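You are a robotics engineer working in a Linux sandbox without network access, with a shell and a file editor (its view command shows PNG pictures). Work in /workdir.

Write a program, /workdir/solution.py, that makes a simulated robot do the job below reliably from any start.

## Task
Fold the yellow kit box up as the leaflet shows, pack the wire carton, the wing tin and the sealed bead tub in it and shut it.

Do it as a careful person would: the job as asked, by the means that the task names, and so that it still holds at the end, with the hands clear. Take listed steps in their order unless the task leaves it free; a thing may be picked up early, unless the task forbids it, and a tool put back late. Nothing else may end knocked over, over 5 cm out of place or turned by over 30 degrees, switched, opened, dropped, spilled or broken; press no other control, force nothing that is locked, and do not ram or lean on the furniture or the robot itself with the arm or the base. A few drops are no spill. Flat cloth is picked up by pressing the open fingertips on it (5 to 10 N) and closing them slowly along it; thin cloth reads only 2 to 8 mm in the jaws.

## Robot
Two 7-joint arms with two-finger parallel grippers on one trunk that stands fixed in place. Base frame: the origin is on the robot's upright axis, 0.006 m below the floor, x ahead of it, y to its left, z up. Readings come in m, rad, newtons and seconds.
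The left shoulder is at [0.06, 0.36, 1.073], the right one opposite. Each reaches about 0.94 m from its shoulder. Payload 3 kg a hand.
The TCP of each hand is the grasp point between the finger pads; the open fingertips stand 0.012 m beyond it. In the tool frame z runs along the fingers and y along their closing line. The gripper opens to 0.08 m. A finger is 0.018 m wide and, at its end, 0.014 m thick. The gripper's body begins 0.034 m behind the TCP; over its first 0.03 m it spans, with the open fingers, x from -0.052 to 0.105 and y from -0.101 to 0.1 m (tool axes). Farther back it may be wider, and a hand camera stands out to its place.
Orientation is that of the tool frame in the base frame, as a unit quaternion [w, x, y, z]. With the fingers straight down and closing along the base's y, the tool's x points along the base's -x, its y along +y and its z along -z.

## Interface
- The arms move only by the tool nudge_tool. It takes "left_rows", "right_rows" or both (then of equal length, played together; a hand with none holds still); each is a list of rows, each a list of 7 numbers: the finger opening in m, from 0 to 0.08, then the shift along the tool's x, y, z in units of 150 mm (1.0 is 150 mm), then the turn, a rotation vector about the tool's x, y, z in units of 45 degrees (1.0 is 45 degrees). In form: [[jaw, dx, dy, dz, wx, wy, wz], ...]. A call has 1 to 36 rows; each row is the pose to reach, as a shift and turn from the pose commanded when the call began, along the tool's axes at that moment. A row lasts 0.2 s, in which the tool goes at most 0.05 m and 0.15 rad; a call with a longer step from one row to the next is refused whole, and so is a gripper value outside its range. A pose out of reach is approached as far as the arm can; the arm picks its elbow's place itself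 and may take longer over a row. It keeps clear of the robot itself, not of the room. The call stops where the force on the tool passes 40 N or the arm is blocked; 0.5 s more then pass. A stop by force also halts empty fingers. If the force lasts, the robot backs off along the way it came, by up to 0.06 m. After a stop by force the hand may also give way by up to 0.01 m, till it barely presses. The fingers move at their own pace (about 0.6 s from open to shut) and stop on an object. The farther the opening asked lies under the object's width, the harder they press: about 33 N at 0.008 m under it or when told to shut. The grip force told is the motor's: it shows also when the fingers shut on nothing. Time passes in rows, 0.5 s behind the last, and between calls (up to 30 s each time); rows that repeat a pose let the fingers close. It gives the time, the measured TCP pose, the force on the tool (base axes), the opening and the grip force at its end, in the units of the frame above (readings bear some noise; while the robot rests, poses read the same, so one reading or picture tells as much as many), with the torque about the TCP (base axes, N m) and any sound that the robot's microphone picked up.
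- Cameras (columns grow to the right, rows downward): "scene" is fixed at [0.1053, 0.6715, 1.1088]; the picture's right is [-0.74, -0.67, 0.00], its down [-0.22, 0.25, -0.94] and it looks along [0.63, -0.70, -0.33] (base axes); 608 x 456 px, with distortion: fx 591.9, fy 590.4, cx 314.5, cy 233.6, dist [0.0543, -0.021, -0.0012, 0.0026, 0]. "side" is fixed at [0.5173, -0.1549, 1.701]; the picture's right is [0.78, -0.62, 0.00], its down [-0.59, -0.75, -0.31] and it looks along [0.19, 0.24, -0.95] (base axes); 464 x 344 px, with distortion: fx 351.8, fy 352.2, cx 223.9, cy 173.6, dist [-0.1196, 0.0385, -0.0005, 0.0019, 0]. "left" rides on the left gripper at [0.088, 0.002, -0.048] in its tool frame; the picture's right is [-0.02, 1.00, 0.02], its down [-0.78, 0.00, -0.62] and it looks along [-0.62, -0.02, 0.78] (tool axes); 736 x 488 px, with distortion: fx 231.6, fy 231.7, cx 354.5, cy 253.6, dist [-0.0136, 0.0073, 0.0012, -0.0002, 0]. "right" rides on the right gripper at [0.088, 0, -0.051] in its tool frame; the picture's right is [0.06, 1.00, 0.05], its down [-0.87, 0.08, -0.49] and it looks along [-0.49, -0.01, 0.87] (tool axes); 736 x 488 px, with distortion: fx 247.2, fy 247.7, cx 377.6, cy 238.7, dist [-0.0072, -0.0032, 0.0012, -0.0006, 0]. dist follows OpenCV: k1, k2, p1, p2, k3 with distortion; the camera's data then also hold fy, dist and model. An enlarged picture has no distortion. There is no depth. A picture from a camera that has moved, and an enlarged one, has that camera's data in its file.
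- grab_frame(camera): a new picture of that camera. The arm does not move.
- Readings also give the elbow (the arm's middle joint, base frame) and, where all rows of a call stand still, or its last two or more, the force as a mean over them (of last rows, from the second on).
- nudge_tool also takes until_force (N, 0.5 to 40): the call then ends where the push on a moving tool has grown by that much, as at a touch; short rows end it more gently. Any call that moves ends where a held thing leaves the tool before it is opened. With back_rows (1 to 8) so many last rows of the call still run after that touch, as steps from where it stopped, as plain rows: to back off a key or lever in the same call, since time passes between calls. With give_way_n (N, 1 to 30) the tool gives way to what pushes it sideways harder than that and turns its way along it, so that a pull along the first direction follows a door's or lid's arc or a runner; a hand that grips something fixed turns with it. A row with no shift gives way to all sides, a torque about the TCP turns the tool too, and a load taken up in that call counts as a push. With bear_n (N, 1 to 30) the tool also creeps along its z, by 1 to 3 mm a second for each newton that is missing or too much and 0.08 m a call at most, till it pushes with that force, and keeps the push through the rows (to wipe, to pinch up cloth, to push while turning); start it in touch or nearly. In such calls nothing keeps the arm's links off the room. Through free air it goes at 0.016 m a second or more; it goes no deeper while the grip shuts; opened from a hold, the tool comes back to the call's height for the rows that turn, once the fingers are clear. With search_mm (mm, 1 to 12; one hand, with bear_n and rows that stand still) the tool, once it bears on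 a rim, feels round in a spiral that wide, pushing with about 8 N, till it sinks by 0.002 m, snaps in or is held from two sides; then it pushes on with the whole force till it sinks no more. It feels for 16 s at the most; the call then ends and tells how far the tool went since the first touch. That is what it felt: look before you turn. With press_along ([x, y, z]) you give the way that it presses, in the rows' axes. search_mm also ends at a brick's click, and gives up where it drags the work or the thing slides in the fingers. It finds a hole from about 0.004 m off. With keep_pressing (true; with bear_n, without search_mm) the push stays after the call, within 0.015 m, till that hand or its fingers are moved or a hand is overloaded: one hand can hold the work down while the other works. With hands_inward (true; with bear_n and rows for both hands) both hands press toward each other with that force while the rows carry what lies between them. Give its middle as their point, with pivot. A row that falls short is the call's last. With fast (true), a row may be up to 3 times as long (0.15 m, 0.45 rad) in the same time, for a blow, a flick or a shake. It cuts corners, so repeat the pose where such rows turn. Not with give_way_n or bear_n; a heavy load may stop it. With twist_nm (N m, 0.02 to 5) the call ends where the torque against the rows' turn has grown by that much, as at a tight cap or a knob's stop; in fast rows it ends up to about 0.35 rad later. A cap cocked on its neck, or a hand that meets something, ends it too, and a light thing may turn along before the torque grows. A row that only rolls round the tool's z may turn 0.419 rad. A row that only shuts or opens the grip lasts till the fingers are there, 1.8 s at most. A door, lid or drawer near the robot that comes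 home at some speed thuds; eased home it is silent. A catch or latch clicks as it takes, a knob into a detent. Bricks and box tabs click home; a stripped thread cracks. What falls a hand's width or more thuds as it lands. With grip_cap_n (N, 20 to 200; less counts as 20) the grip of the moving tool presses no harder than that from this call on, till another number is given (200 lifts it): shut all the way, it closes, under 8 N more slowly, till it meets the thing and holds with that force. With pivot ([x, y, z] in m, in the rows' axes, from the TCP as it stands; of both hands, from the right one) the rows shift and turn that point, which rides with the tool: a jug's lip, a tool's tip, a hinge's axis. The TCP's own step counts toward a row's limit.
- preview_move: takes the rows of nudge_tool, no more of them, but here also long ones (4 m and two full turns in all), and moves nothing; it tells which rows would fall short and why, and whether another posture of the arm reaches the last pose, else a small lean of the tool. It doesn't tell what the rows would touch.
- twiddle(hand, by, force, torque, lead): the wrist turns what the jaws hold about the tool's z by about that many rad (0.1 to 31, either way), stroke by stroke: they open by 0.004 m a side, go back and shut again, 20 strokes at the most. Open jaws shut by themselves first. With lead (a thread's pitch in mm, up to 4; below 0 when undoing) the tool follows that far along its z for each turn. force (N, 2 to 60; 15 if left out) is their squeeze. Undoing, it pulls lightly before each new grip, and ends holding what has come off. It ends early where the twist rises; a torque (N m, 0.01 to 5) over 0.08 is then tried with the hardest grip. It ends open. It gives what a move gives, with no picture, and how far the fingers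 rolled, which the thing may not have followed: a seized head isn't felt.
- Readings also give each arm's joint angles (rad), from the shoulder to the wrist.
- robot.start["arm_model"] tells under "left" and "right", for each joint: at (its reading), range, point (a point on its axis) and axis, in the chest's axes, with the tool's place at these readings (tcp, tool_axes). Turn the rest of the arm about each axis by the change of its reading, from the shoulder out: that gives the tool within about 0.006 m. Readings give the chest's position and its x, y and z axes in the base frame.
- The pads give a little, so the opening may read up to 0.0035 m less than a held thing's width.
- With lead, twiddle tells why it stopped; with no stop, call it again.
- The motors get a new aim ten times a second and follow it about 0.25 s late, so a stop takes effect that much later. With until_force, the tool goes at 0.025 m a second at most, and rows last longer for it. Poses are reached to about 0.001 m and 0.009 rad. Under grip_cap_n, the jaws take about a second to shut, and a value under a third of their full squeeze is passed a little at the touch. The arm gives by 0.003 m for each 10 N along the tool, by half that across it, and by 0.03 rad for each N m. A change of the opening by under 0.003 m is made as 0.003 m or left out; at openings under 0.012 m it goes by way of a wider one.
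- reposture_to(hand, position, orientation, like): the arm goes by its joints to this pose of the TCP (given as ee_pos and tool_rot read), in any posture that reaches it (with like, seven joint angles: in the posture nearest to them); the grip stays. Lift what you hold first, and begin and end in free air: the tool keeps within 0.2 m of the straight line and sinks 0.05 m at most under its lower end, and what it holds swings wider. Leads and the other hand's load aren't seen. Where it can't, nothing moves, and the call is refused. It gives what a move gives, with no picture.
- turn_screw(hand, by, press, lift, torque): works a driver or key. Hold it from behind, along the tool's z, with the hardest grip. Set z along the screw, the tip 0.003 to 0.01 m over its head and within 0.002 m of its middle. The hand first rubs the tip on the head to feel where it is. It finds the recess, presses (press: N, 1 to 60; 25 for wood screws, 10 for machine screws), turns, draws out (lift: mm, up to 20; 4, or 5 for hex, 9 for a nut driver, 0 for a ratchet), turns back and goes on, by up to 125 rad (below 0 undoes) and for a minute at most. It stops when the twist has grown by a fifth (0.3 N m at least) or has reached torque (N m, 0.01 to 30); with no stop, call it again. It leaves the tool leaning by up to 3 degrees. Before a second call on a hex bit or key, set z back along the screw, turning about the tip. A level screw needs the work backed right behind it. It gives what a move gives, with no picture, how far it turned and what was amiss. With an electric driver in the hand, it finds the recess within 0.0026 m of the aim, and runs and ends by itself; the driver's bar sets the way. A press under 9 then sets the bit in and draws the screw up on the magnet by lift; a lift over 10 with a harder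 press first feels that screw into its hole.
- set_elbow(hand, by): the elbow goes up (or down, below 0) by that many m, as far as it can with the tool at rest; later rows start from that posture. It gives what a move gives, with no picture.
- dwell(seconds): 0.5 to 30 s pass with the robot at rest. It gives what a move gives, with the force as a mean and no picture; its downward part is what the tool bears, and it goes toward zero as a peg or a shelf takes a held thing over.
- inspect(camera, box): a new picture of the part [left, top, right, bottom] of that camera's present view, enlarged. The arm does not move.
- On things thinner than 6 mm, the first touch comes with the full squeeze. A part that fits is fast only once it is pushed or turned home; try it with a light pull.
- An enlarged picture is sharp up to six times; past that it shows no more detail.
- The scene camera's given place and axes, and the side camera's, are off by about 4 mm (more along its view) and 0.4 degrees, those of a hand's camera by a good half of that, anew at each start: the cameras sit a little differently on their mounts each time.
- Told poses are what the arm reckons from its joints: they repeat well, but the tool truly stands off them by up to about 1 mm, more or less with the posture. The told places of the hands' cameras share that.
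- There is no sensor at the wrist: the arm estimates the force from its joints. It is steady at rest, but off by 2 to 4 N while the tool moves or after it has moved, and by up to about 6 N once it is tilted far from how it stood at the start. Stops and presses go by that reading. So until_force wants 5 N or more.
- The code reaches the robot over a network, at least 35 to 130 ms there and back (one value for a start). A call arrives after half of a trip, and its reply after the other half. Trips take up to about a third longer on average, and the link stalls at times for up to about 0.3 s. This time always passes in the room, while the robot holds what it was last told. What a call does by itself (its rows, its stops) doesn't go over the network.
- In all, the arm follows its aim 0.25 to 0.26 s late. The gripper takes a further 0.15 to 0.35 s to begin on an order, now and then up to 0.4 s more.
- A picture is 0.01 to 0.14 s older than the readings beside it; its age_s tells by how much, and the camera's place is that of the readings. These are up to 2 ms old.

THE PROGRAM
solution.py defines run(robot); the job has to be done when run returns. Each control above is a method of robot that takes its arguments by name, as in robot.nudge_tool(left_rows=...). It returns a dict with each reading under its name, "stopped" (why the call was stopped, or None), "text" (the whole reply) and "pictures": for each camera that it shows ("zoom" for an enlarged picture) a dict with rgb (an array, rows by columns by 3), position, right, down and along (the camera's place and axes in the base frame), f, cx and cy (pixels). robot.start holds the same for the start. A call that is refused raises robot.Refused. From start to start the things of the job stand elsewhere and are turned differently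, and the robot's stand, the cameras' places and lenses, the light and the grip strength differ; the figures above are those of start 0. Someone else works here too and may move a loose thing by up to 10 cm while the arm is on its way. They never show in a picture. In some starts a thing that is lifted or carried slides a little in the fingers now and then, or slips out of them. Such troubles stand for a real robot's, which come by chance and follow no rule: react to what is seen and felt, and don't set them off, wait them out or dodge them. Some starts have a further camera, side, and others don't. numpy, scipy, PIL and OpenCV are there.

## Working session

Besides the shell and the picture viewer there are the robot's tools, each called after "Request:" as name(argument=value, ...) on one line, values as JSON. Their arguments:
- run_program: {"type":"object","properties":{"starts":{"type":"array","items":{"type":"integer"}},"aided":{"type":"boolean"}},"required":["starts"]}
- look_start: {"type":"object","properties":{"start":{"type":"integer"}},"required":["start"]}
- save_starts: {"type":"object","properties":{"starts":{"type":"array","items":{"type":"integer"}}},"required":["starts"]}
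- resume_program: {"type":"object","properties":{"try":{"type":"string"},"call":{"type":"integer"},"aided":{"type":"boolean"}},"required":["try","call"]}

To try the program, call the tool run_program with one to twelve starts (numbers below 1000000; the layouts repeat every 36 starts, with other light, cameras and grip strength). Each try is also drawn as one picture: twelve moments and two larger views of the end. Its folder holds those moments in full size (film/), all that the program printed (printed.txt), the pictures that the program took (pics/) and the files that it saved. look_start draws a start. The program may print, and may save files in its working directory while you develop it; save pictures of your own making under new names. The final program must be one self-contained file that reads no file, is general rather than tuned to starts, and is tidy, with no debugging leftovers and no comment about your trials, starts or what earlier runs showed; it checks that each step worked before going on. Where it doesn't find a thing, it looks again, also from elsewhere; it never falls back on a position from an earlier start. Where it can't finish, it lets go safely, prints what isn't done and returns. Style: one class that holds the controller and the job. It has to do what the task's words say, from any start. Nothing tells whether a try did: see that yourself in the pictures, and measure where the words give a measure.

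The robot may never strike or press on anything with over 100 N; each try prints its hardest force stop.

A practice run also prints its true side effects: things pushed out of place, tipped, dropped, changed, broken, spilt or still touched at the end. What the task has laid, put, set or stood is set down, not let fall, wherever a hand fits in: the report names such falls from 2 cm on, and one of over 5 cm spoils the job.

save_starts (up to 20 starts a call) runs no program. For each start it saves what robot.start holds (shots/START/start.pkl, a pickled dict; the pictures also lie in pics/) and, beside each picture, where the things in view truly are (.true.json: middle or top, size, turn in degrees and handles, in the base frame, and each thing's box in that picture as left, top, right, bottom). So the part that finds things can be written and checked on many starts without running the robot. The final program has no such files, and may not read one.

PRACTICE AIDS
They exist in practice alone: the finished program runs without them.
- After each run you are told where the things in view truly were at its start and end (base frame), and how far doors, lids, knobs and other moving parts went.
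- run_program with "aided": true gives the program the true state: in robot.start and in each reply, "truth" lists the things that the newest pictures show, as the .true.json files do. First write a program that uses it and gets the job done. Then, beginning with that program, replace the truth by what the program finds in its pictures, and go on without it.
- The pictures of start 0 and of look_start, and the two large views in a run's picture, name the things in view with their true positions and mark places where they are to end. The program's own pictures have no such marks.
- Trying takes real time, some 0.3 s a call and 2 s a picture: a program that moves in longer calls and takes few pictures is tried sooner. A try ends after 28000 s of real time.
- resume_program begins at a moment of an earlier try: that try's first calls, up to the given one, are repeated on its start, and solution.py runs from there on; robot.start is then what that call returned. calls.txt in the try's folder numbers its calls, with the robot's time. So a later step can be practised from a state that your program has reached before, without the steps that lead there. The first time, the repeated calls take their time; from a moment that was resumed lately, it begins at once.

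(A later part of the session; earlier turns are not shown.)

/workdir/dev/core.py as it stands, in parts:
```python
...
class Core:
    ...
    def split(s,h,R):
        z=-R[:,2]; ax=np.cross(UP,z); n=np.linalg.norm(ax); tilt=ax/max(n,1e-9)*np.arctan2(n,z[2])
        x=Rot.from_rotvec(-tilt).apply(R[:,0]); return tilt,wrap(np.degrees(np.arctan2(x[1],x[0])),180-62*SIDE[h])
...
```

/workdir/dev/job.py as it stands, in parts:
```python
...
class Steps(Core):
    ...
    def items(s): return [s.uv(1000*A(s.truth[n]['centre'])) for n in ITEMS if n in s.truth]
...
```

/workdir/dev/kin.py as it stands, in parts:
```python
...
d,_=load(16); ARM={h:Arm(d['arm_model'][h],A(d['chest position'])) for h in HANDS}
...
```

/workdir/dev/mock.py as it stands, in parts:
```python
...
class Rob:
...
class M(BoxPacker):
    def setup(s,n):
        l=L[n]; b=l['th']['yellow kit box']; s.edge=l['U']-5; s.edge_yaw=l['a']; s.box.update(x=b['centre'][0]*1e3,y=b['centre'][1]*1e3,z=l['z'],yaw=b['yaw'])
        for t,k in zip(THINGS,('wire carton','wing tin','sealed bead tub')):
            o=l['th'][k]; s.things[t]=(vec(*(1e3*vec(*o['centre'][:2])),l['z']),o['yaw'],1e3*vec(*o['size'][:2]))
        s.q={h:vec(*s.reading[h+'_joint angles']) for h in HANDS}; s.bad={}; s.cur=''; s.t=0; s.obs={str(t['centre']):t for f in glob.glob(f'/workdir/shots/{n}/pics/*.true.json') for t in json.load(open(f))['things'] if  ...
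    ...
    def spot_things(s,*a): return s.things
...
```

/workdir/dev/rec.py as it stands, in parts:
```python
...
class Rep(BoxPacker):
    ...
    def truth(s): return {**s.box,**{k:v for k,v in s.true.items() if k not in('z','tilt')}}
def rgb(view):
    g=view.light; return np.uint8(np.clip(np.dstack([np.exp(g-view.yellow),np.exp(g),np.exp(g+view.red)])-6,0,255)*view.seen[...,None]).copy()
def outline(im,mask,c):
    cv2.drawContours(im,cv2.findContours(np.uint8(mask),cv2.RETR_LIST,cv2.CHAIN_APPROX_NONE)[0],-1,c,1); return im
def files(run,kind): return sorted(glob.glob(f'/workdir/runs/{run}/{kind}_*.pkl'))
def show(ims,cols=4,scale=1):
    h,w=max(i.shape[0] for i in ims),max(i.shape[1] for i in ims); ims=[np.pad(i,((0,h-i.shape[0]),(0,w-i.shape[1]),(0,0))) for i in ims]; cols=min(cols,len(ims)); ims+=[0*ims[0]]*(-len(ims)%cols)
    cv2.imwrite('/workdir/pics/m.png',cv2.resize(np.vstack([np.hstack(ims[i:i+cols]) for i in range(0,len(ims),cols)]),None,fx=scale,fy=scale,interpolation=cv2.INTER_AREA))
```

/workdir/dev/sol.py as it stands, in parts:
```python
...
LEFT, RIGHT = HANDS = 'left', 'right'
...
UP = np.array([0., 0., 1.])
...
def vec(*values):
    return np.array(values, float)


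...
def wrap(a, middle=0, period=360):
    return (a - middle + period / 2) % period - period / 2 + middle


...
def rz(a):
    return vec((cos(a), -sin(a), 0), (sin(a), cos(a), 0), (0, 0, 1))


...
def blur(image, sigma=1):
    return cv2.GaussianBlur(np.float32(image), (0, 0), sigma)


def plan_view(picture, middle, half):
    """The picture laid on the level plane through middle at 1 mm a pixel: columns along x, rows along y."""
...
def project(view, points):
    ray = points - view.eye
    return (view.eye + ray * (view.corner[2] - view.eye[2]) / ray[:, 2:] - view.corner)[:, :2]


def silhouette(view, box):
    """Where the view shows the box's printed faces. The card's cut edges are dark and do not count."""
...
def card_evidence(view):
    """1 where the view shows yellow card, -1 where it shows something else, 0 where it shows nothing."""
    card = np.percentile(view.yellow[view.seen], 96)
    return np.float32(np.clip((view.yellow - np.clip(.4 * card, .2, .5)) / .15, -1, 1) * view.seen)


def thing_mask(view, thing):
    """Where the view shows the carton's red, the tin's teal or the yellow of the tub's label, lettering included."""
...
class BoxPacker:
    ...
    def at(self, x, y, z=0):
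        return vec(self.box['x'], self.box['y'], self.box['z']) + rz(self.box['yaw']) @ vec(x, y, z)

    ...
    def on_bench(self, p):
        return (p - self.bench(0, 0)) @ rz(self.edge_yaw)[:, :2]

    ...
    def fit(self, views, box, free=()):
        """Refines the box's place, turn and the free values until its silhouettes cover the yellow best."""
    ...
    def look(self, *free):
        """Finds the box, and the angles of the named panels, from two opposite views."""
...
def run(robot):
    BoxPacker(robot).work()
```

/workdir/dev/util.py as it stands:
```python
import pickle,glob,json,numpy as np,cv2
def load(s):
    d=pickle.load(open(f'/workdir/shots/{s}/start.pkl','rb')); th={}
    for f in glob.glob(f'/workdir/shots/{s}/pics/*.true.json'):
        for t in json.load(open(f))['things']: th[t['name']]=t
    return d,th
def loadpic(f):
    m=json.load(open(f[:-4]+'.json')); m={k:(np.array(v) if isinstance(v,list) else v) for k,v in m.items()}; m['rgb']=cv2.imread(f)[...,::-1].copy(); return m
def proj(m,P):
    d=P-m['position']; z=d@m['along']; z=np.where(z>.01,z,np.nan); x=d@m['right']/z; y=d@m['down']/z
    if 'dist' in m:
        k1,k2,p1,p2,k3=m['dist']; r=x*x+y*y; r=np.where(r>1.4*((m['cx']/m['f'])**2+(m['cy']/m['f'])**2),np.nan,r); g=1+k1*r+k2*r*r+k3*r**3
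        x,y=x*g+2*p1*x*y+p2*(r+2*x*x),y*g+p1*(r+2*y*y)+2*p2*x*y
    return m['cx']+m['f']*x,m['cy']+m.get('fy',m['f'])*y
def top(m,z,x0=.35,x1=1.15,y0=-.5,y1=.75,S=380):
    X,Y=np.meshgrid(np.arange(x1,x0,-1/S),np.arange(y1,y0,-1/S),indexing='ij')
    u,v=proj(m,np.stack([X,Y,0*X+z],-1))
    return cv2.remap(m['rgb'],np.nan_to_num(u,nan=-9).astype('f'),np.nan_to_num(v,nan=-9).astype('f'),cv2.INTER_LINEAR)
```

```bash
cd /workdir && cp dev/sol.py dev/sol_061.py; dev/F 061_start3 528 556; dev/F 061_start3 541 549 q; dev/F 061_start16 478 515;  dev/F 061_start16 483 490 q
```

```text
528 shut:833 bring_for_lid   
529 shut:834 park l F1 o80.0  
530 shut:836 move r F1 o0.0 e1  
531 shut:836 move r F5 o0.0  
532 shut:836 move r F5 o0.0 e1  
533 shut:837 go r F21 o0.0 e8  
534 shut:843 move l F2 o0.0 e1  
535 shut:843 move l F8 o0.0  
536 shut:843 move l F7 o0.0 e1  
537 shut:844 go l F8 o0.0 e1  x=618 li=47
538 shut:845 go r F5 o0.0 e1  ba=91
539 shut:846 go l F9 o0.0 e1  li=60
540 shut:848 tuck r F5 o38.0 e1  
541 shut:848 tuck r F1 o38.0  
542 shut:848 tuck r F2 o38.0 e0  
543 shut:848 tuck r F3 o38.0 e1  li=65 fl=51
544 shut:848 tuck l F6 o0.0 e1  
545 shut:848 tuck l F7 o0.0 e0  
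546 shut:848 tuck l F1 o0.0  x=615
547 shut:848 tuck l F2 o0.0  
548 shut:848 tuck l F1 o0.0 e0  
549 shut:848 tuck l F3 o0.0 e13 left hand out of reach, approached as far as the arm can: row 3 (row 3: the arm would meet the other arm; short by 0.0
550 let_go:367 release r F1 o74.0 e1  fl=46
551 let_go:367 release r F0 o74.0 e1  li=54 ba=78
552 let_go:367 release l F3 o36.0 e1  
553 let_go:367 release l F1 o36.0 e1  
554 let_go:370 park r F2 o74.0 e1  ba=75
555 let_go:370 park r F2 o74.0  li=37 ba=52
556 let_go:370 park l F2 o36.0 e0  
541 ('right', [0.57, 0.6, -0.01, 1.69, 0.36, 0.63, -0.86], [663.0, 38.0, 912.0], [0.1, -0.7, 0.4])
542 ('right', [0.56, 0.66, 0.0, 1.69, 0.37, 0.57, -0.88], [663.0, 36.0, 876.0], [0.7, -1.0, 1.2])
543 ('right', [0.55, 0.71, 0.02, 1.68, 0.38, 0.53, -0.89], [663.0, 38.0, 851.0], [0.2, -0.2, 2.5])
544 ('left', [-0.1, 0.95, 0.12, 1.42, 1.06, 1.68, 0.72], [666.0, 170.0, 871.0], [-2.8, 5.1, 1.3])
545 ('left', [-0.11, 0.87, 0.13, 1.47, 1.07, 1.7, 0.76], [666.0, 169.0, 912.0], [-2.4, 6.0, 2.6])
546 ('left', [-0.02, -0.22, 0.02, 2.53, 0.01, 0.83, -1.05], [500.0, 357.0, 994.0], [0.9, 0.0, -0.9])
547 ('left', [0.46, -0.05, 0.12, 2.68, 0.94, 0.26, -0.76], [450.0, 131.0, 912.0], [0.7, 1.4, -0.2])
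548 ('left', [0.55, 0.36, 0.08, 2.46, 1.76, 0.17, -1.57], [450.0, 131.0, 791.0], [-0.9, 0.9, 0.5])
549 ('left', [1.9, 1.44, -1.32, 2.38, 2.08, 1.34, -1.05], [507.0, 106.0, 790.0], [-2.6, 1.2, 0.3])
478 shut:833 bring_for_lid l F2 o29.9  
479 shut:833 bring_for_lid l F1 o79.9 e0  
480 shut:833 bring_for_lid   
481 shut:833 bring_for_lid l F2 o79.9  
482 shut:833 bring_for_lid l F2 o79.9 e0  
483 shut:833 bring_for_lid   
484 shut:834 park l F2 o79.9  
485 shut:836 move r F2 o0.0 e0  
486 shut:836 move r F2 o0.0  
487 shut:836 move r F2 o0.0 e1  
488 shut:837 go r F19 o0.0 e8  
489 shut:843 move l F2 o0.0 e1  
490 shut:843 move l F5 o0.0  
491 shut:843 move l F7 o0.0 e1  
492 shut:844 go l F6 o0.0 e1  li=47
493 shut:845 go r F2 o0.0 e1  ba=91
494 shut:846 go l F6 o0.0 e1  li=60
495 shut:848 tuck r F2 o38.1 e0  
496 shut:848 tuck r F1 o38.1  
497 shut:848 tuck r F2 o38.1 e1  
498 shut:848 tuck r F3 o38.1 e0  li=66 fl=52
499 shut:848 tuck l F6 o0.0 e1  
500 shut:848 tuck l F6 o0.0 e1  
501 shut:848 tuck l F2 o0.0  
502 shut:848 tuck l F3 o0.0  
503 shut:848 tuck l F3 o0.0 e0  
504 shut:848 tuck l F1 o0.0 e1  
505 shut:848 tuck l F2 o0.0 e0  
506 shut:848 tuck r F3 o38.1 e0  x=617 lbe=91 li=81 ba=86 fl=92
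507 shut:848 tuck l F2 o0.0 e1  
508 shut:848 tuck l F3 o0.0 e1  
509 shut:848 tuck l F2 o0.0  
510 shut:848 tuck r F2 o38.1 e1  
511 shut:848 tuck r F2 o37.7 e1  li=94 fl=86
512 shut:848 tuck   
513 shut:848 tuck r F1 o38.1 e0  
514 look:971 look r F1 o38.1 e1  
515 look:971 look r F1 o38.1  
483
484 ('left', [0.06, -0.22, -0.02, 2.52, -0.0, 0.84, -1.0], [500.0, 342.0, 996.0], [1.4, 1.7, -0.4])
485 ('right', [0.09, -0.21, 0.0, 2.52, 0.0, 0.83, -0.96], [500.0, -317.0, 996.0], [-1.1, -1.3, 1.5])
486 ('right', [0.31, 0.29, 0.05, 2.19, 2.0, 0.82, 0.62], [615.0, -60.0, 960.0], [0.8, 1.7, -0.7])
487 ('right', [0.32, 0.63, 0.01, 2.09, 2.14, 0.95, 0.37], [615.0, -60.0, 815.0], [0.1, 1.4, -1.2])
488 ('right', [0.32, 0.67, 0.02, 2.07, 2.15, 0.97, 0.35], [615.0, -60.0, 801.0], [-5.8, 0.8, 18.3])
489 ('left', [0.06, -0.22, -0.02, 2.52, -0.0, 0.84, -1.0], [500.0, 342.0, 996.0], [0.7, 1.3, 0.4])
490 ('left', [-0.11, 0.33, 0.01, 2.22, 1.04, 1.7, 0.51], [483.0, 215.0, 960.0], [0.6, -3.8, 2.9])
```

```bash
cd /workdir && ls runs/061_start3/film runs/061_start16/film runs/061_start1/film runs/061_start2/film runs/061_start8/film runs/061_start6/film | grep -E '^1[01]|runs' | tr '\n' ' '; for s in 3 16 1 2 8 6; do n=$(grep -m1 'tuck r' runs/061_start$s/full.txt | cut -d' ' -f1); echo $s $(sed -n "${n}p" runs/061_start$s/calls.txt); done; dev/F 061_start6 270 286; dev/F 061_start3 327 333; dev/F 061_start3 327 333 q
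```

```text
runs/061_start1/film: 10_1147s.png 11_1237s.png runs/061_start16/film: 10_1005s.png 11_1099s.png runs/061_start2/film: 10_978s.png 11_1056s.png runs/061_start3/film: 10_1046s.png 11_1114s.png runs/061_start6/film: 10_1147s.png 11_1238s.png runs/061_start8/film: 10_1006s.png 11_1098s.png 3 540 1072.4 s nudge_tool
16 495 1032.2 s nudge_tool
1 611 1189.6 s nudge_tool
2 498 993.5 s nudge_tool
8 503 1033.3 s nudge_tool
6 577 1168.6 s nudge_tool
270 roll_front:665 go l F4 o2.9 g30 e2  le=87
271 roll_front:674 move r F2 o35.7 e0  
272 roll_front:674 move r F1 o35.7  
273 roll_front:674 move r F2 o35.7 e0  
274 roll_front:675 go r F5 o35.2 e2  ri=84 fr=91 to=71 rfe=110 lfe=94 in=14
275 roll_front:677 go r F9 o35.5 e5  ri=91 to=81 in=22
276 roll_front:678 release l F2 o29.9 e2  rfe=107
277 roll_front:678 release l F2 o29.9 e1  
278 roll_front:679 park l F2 o29.9 e1  to=84
279 roll_front:679 park l F1 o29.9  
280 roll_front:680 go r F30 o35.2 e20  y=233 in=25
281 roll_front:681 go r F5 o27.6 e3  x=539 y=229 le=90 to=97 rfe=90 lfe=90 in=57
282 roll_front:682 go r F5 o20.2 g11 e2  ri=89 to=84 in=80
283 roll_front:683 go r F4 o9.2 g30 e2  to=74 in=107
284 roll_front:685 release r F1 o40.2 e2  
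285 roll_front:685 release r F2 o40.2 e1  
286 look:971 look r F2 o40.2 e0  
327 pack:806 hover r F1 o51.5 e0  
328 pack:806 hover   
329 pack:807 go r F1 o51.5 e0  
330 pack:809 jaws r F1 o37.5 g18 e0  
331 pack:817 go r F1 o31.5 e180 row 7 the held thing left the tool
332 let_go:367 release l F1 o80.0 e0  
333 let_go:367 release l F1 o80.0 e1  
327 ('right', [0.48, 0.63, 0.04, 1.86, -0.04, 0.65, -2.88], [617.0, -44.0, 819.0], [-1.0, 0.4, 0.2])
328
329 ('right', [0.49, 0.75, 0.02, 1.82, -0.03, 0.56, -2.88], [617.0, -44.0, 761.0], [0.5, 0.2, 0.6])
330 ('right', [0.5, 0.75, 0.02, 1.82, -0.03, 0.56, -2.88], [617.0, -44.0, 761.0], [0.4, 0.1, 0.3])
331 ('right', [0.55, 0.63, -0.04, 1.86, 0.04, 0.66, -2.6], [617.0, -45.0, 819.0], [0.3, 0.1, 1.3])
332 ('left', [0.0, -0.22, -0.07, 2.53, -0.01, 0.83, -1.1], [500.0, 387.0, 994.0], [0.1, 1.2, 0.8])
333 ('left', [0.0, -0.3, -0.06, 2.45, -0.02, 0.98, -1.09], [500.0, 387.0, 1049.0], [0.2, 1.2, 0.4])
```

```bash
cd /workdir/dev && grep -h 'rfe=' ../runs/061*/log.txt | grep look | awk '{print $NF}' | tr '\n' ' '; cat > v2.py <<'EOF'
from rec import *
ims=[]
for f in sys.argv[2:]:
    r=Rep(glob.glob(f'/workdir/runs/{f.split(":")[0]}/spot_{int(f.split(":")[1]):03d}.pkl')[0]); m,half=r.d['args'][:2]; p=r.pics[-1]
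    v=plan_view(p,vec(*m[:2],r.box['z']+19),int(sys.argv[1])); im=rgb(v)
    for t,c in zip(THINGS,((0,255,0),(0,0,255),(255,0,0))): outline(im,thing_mask(v,t),c)
    for t,(q,_,_) in r.spot_things(p,m,half).items(): cv2.circle(im,np.int32((q-v.corner)[:2]).tolist(),40,(255,255,255),1)
    ims.append(im)
show(ims,4,330/(2*int(sys.argv[1])))
EOF
python3 v2.py 220 061_start1:443 061_start1:458 061_start1:491 061_start1:504 061_start2:396 061_start2:399 061_start6:470 061_start3:328; python3 - <<'EOF'
import sys; sys.path.insert(0,'/workdir/dev')
from mock import *
A=[]
for n in range(20):
    m=M(Rob()); m.setup(n); b=m.on_bench(m.at(0,51)); c=max(m.on_bench(1e3*vec(*o['centre']))[1] for o in m.obs if 'round' in o['name'])
    A+=[(*(m.on_bench(p)-(0,b[1])),c-b[1]) for p,_,_ in m.things.values()]
print(np.min(A,0),np.max(A,0))
EOF
```

```text
rfe=100/95 rfe=88/97 rfe=90/97 rfe=92/96 rfe=90/89 rfe=86/94 [  21.4 -359.4 -447.3] [ 326.4 -184.2 -295.5]
```

View /workdir/pics/m.png

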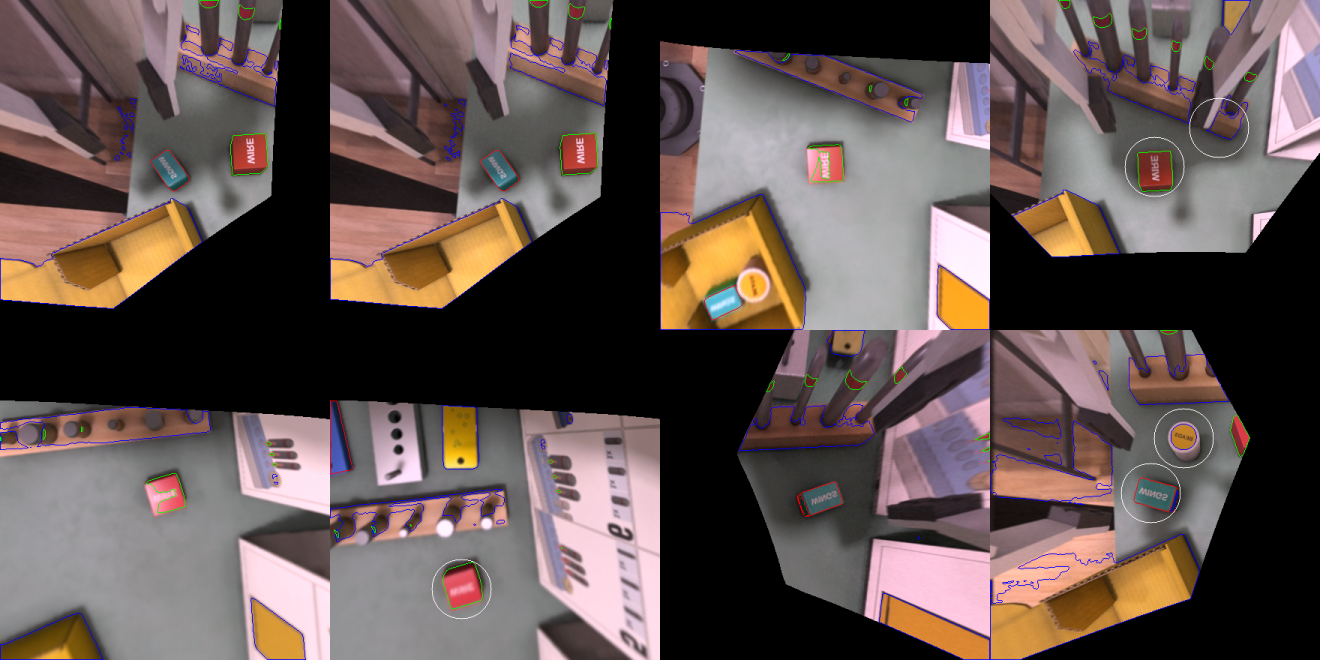

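```bash
cd /workdir/dev && cat > v1.py <<'EOF'
from rec import *
ims=[]
for f in sys.argv[1:]:
    r=Rep(glob.glob(f'/workdir/runs/{f.split(":")[0]}/look_{int(f.split(":")[1]):03d}.pkl')[0],'after'); T=r.truth(); print(r.box['z']-r.true['z'],r.mount[LEFT])
    for p in r.pics:
        v=plan_view(p,r.at(0,110),240); im=rgb(v); outline(im,card_evidence(v)>0,(255,0,0)); outline(im,silhouette(v,T),(0,0,255)); ims.append(im)
show(ims,3 if len(ims)%3==0 else 2,1.0 if len(ims)>2 else 1.3)
EOF
python3 v1.py 061_start6:565
```

```text
9.602218108284433e-05 [-3.   1.1  0. ]
```

View /workdir/pics/m.png

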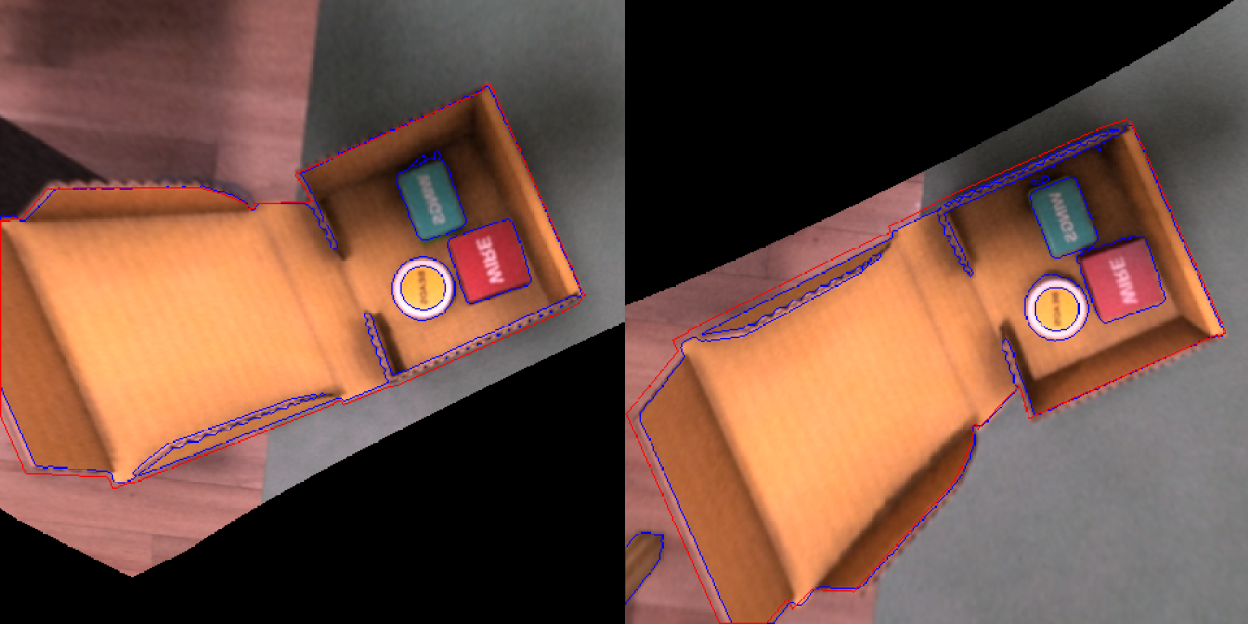

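```bash
cd /workdir/dev && cat > t7.py <<'EOF'
from rec import *
from multiprocessing import Pool
cv2.setNumThreads(1)
def one(run):
    fs=files(run.split('/')[-1],'look'); r=Rep(fs[1]); z=r.box['z']; V=r.look(); dz=np.mean([z-r.fit([v],r.box,['z'])['z'] for v in V]); out=f"{run[-7:]} zerr {z-r.true['z']:.1f} dz={dz:.1f}"
    for k in (0,1):
        E=[]
        for f in fs[4:]:
            r=Rep(f); T=r.truth()
            if T['lid']>5: continue
            for p in r.pics: p['eye']=p['eye']+k*dz*UP
            r.look(*r.d['args'][0]); E.append([*(vec(r.box['x']-T['x'],r.box['y']-T['y'],0)@rz(T['yaw']))[:2],T['back']>20])
        E=np.array(E); a,b=E[E[:,2]==0,:2],E[E[:,2]==1,:2]; out+=f' | {a.mean(0)} {abs(a).max():.1f} {b.mean(0)} {abs(b).max():.1f}'
    return out
if __name__=='__main__': print('\n'.join(Pool(2).map(one,sorted(glob.glob('/workdir/runs/'+sys.argv[1])))))
EOF
time python3 t7.py '061*'
```

```text
_start1 zerr 0.0 dz=6.0 | [-0.2 -0.4] 3.2 [-0.2 -1.8] 2.4 | [-0.1  0.7] 2.0 [-0.2  1.9] 5.0
start16 zerr -0.5 dz=-2.0 | [-0.1  0.9] 1.9 [-0.6  1.2] 2.1 | [-0.   0.6] 2.1 [-0.6  0.5] 2.4
_start2 zerr 0.3 dz=0.0 | [0.  0.6] 1.5 [-0.7  0.7] 1.3 | [0.  0.6] 1.5 [-0.7  0.7] 1.3
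_start3 zerr 0.1 dz=2.0 | [ 0.5 -0.4] 2.0 [-0.5  0.5] 1.5 | [0.3 0. ] 1.6 [-0.4  1.3] 2.4
_start6 zerr 0.0 dz=5.0 | [-0.1 -0.3] 2.6 [-0.3 -3.4] 4.7 | [-0.1  0.5] 2.8 [-0.1 -0.4] 4.5
_start8 zerr 0.7 dz=-2.0 | [0.3 1. ] 2.2 [-0.5  2.3] 2.6 | [0.3 0.8] 2.6 [-0.9  1.3] 2.5
real	0m42.146s
user	1m18.358s
sys	0m1.203s
```

```bash
cd /workdir/dev && cat > t7.py <<'EOF'
from rec import *
from multiprocessing import Pool
cv2.setNumThreads(1)
def one(run):
    fs=files(run.split('/')[-1],'look'); out=run[-7:]; E=[]
    for f in fs[4:]:
        r=Rep(f); T=r.truth()
        if T['lid']>5: continue
        free=r.d['args'][0]; V=r.look(*free); B=[r.box,r.fit(V,r.box,(*free,'z'))]
        def tray(v):
            y,x=np.indices(v.seen.shape); d=(np.dstack([x,y,0*x])+v.corner-r.at(0,0))@rz(r.box['yaw'])[:,1]
            return v._replace(seen=v.seen&(d<130))
        B.append(r.fit([tray(v) for v in V],r.box))
        E.append([(*(vec(b['x']-T['x'],b['y']-T['y'],0)@rz(T['yaw']))[:2],wrap(b['yaw']-T['yaw']),T['back']>20) for b in B])
    for E in np.array(E).transpose(1,0,2):
        a,b=E[E[:,3]==0,:3],E[E[:,3]==1,:3]; out+=f' | {abs(a).max(0)} {abs(b).max(0)}'
    return out
if __name__=='__main__': print('\n'.join(Pool(2).map(one,sorted(glob.glob('/workdir/runs/'+sys.argv[1])))))
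EOF
time python3 t7.py '061*'
```

```text
_start1 | [1.4 3.2 0.5] [0.8 2.4 0.4] | [1.6 3.2 0.5] [0.8 2.4 0.4] | [1.1 5.  0.6] [0.6 3.  0.4]
start16 | [1.5 1.9 0.7] [1.5 2.1 0.5] | [1.1 1.4 0.7] [1.5 1.9 0.5] | [1.3 1.4 0.7] [1.7 1.  0.5]
_start2 | [1.3 1.5 0.5] [0.9 1.3 0.2] | [1.1 1.5 0.5] [0.9 1.  0.2] | [1.1 1.5 0.5] [1.1 0.6 0.5]
_start3 | [1.3 2.  0.8] [1.5 1.1 0.2] | [1.3 2.  0.8] [1.5 1.3 0.4] | [1.3 2.6 0.4] [1.1 2.  0.6]
_start6 | [1.3 2.6 0.8] [1.  4.7 0.6] | [1.3 2.6 0.8] [1.  4.7 0.6] | [1.  4.  0.8] [0.5 3.9 0.6]
_start8 | [2.2 2.1 0.7] [1.  2.6 0.3] | [2.2 2.6 0.7] [1.  2.6 0.3] | [1.7 2.8 0.5] [1.9 2.2 0.4]
real	0m34.676s
user	1m4.621s
sys	0m0.324s
```

```bash
cd /workdir/dev && cat > /tmp/t.py <<'EOF'
import sys; sys.path.insert(0,'/workdir/dev')
from rec import *
r=Rep('/workdir/runs/061_start6/look_565.pkl'); T=r.truth(); V=r.look(); b=dict(r.box); print({k:round(v,1) for k,v in b.items()}); print({k:round(T[k],1) for k in b})
for base in (b,T):
  for v in V:
    e=blur(card_evidence(v)); S=[]
    for d in range(-8,5,2):
        x,y,_=vec(T['x'],T['y'],0)+rz(T['yaw'])@(0,d,0); S.append(e[silhouette(v,{**base,'x':x,'y':y}).view(bool)].sum())
    print((np.array(S)-S[4]).round())
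ims=[]
for v in V:
    c=np.int32(project(v,r.at(0,-70,48)[None])[0]); cut=lambda a:cv2.resize(np.ascontiguousarray(a[c[1]-50:c[1]+50,c[0]-50:c[0]+50]),None,fx=4,fy=4,interpolation=0)
    im=cut(rgb(v)); outline(im,cut(np.uint8(card_evidence(v)>0)),(255,0,0)); outline(im,cut(silhouette(v,T)),(0,0,255)); outline(im,cut(silhouette(v,b)),(0,255,0)); ims.append(im)
show(ims)
EOF
python3 /tmp/t.py
```

```text
{'floor': 0.0, 'front': 95, 'top': 82, 'inner': 98, 'back': 43, 'lid': 0.0, 'flap': 43, 'left': 90, 'left wing': 102.5, 'left back ear': 94, 'left front ear': 92.5, 'right': 90, 'right wing': 98.5, 'right back ear': 94, 'right front ear': 89.5, 'x': np.float64(614.2), 'y': np.float64(173.1), 'z': np.float64(750.0), 'yaw': np.float64(65.8)}
{'floor': 0.0, 'front': 89.4, 'top': 80.5, 'inner': 98.5, 'back': 40.6, 'lid': 0.2, 'flap': 45.4, 'left': 89.8, 'left wing': 96.9, 'left back ear': 91.6, 'left front ear': 89.6, 'right': 88.7, 'right wing': 95.4, 'right back ear': 93.7, 'right front ear': 89.6, 'x': 610.0, 'y': 175.0, 'z': np.float64(750.0), 'yaw': 66.0}
[  529.  2026.  2337.  1399.     0. -1620. -3296.]
[ -243.  1273.  1950.  1092.     0. -1493. -3138.]
[-1220.   191.  1018.   749.     0. -1318. -2932.]
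[ -903.   424.  1311.   925.     0. -1237. -2841.]
```

```bash
cd /workdir/dev && cat > t7.py <<'EOF'
from rec import *
from multiprocessing import Pool
cv2.setNumThreads(1)
def one(run):
    fs=files(run.split('/')[-1],'look'); r=Rep(fs[1]); z=r.box['z']; V=r.look(); dz=np.mean([z-r.fit([v],r.box,['z'])['z'] for v in V]); out=f"{run[-7:]} dz={dz:.1f}"
    for k in (0,.5,1):
        E=[]
        for f in fs[4:]:
            r=Rep(f); T=r.truth(); free=r.d['args'][0]
            if T['lid']>5: continue
            if T['inner']>80: r.box['front']=89; free=[p for p in free if p!='front']
            for p in r.pics: p['eye']=p['eye']+k*dz*UP
            r.look(*free); E.append([*(vec(r.box['x']-T['x'],r.box['y']-T['y'],0)@rz(T['yaw']))[:2],T['back']>20])
        E=np.array(E); a,b=E[E[:,2]==0,:2],E[E[:,2]==1,:2]; out+=f' | {a.mean(0)} {abs(a).max():.1f} {b.mean(0)} {abs(b).max():.1f}'
    return out
if __name__=='__main__': print('\n'.join(Pool(2).map(one,sorted(glob.glob('/workdir/runs/'+sys.argv[1])))))
EOF
time python3 t7.py '061*'
```

```text
_start1 dz=6.0 | [-0.2  0.2] 1.9 [-0.2 -0.8] 1.6 | [-0.1  0.8] 2.0 [-0.4  0.8] 2.1 | [-0.1  0.9] 2.0 [-0.2  2.2] 4.8
start16 dz=-2.0 | [0.  0.7] 1.9 [-0.7  0.8] 2.3 | [-0.   0.7] 1.9 [-0.6  0.7] 1.8 | [0.1 0.4] 1.4 [-0.8  0.1] 2.2
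_start2 dz=0.0 | [0.  0.6] 1.5 [-0.7  0.7] 1.3 | [0.  0.6] 1.5 [-0.7  0.7] 1.3 | [0.  0.6] 1.5 [-0.7  0.7] 1.3
_start3 dz=2.0 | [ 0.5 -0. ] 1.3 [-0.2  1.1] 1.8 | [0.4 0.2] 1.3 [-0.2  1.5] 2.0 | [0.2 0.4] 1.9 [-0.2  1.7] 2.6
_start6 dz=5.0 | [-0.1  0.3] 1.4 [-0.5 -1.9] 4.0 | [0.1 0.6] 1.6 [-0.5 -0.8] 2.2 | [-0.3  1. ] 2.6 [-0.5  0.4] 1.7
_start8 dz=-2.0 | [0.2 0.8] 2.2 [-0.7  1.5] 2.6 | [0.2 0.8] 2.2 [-0.6  0.9] 1.5 | [0.3 0.5] 2.0 [-0.7  0.5] 1.3
real	1m0.443s
user	1m53.031s
sys	0m1.627s
```

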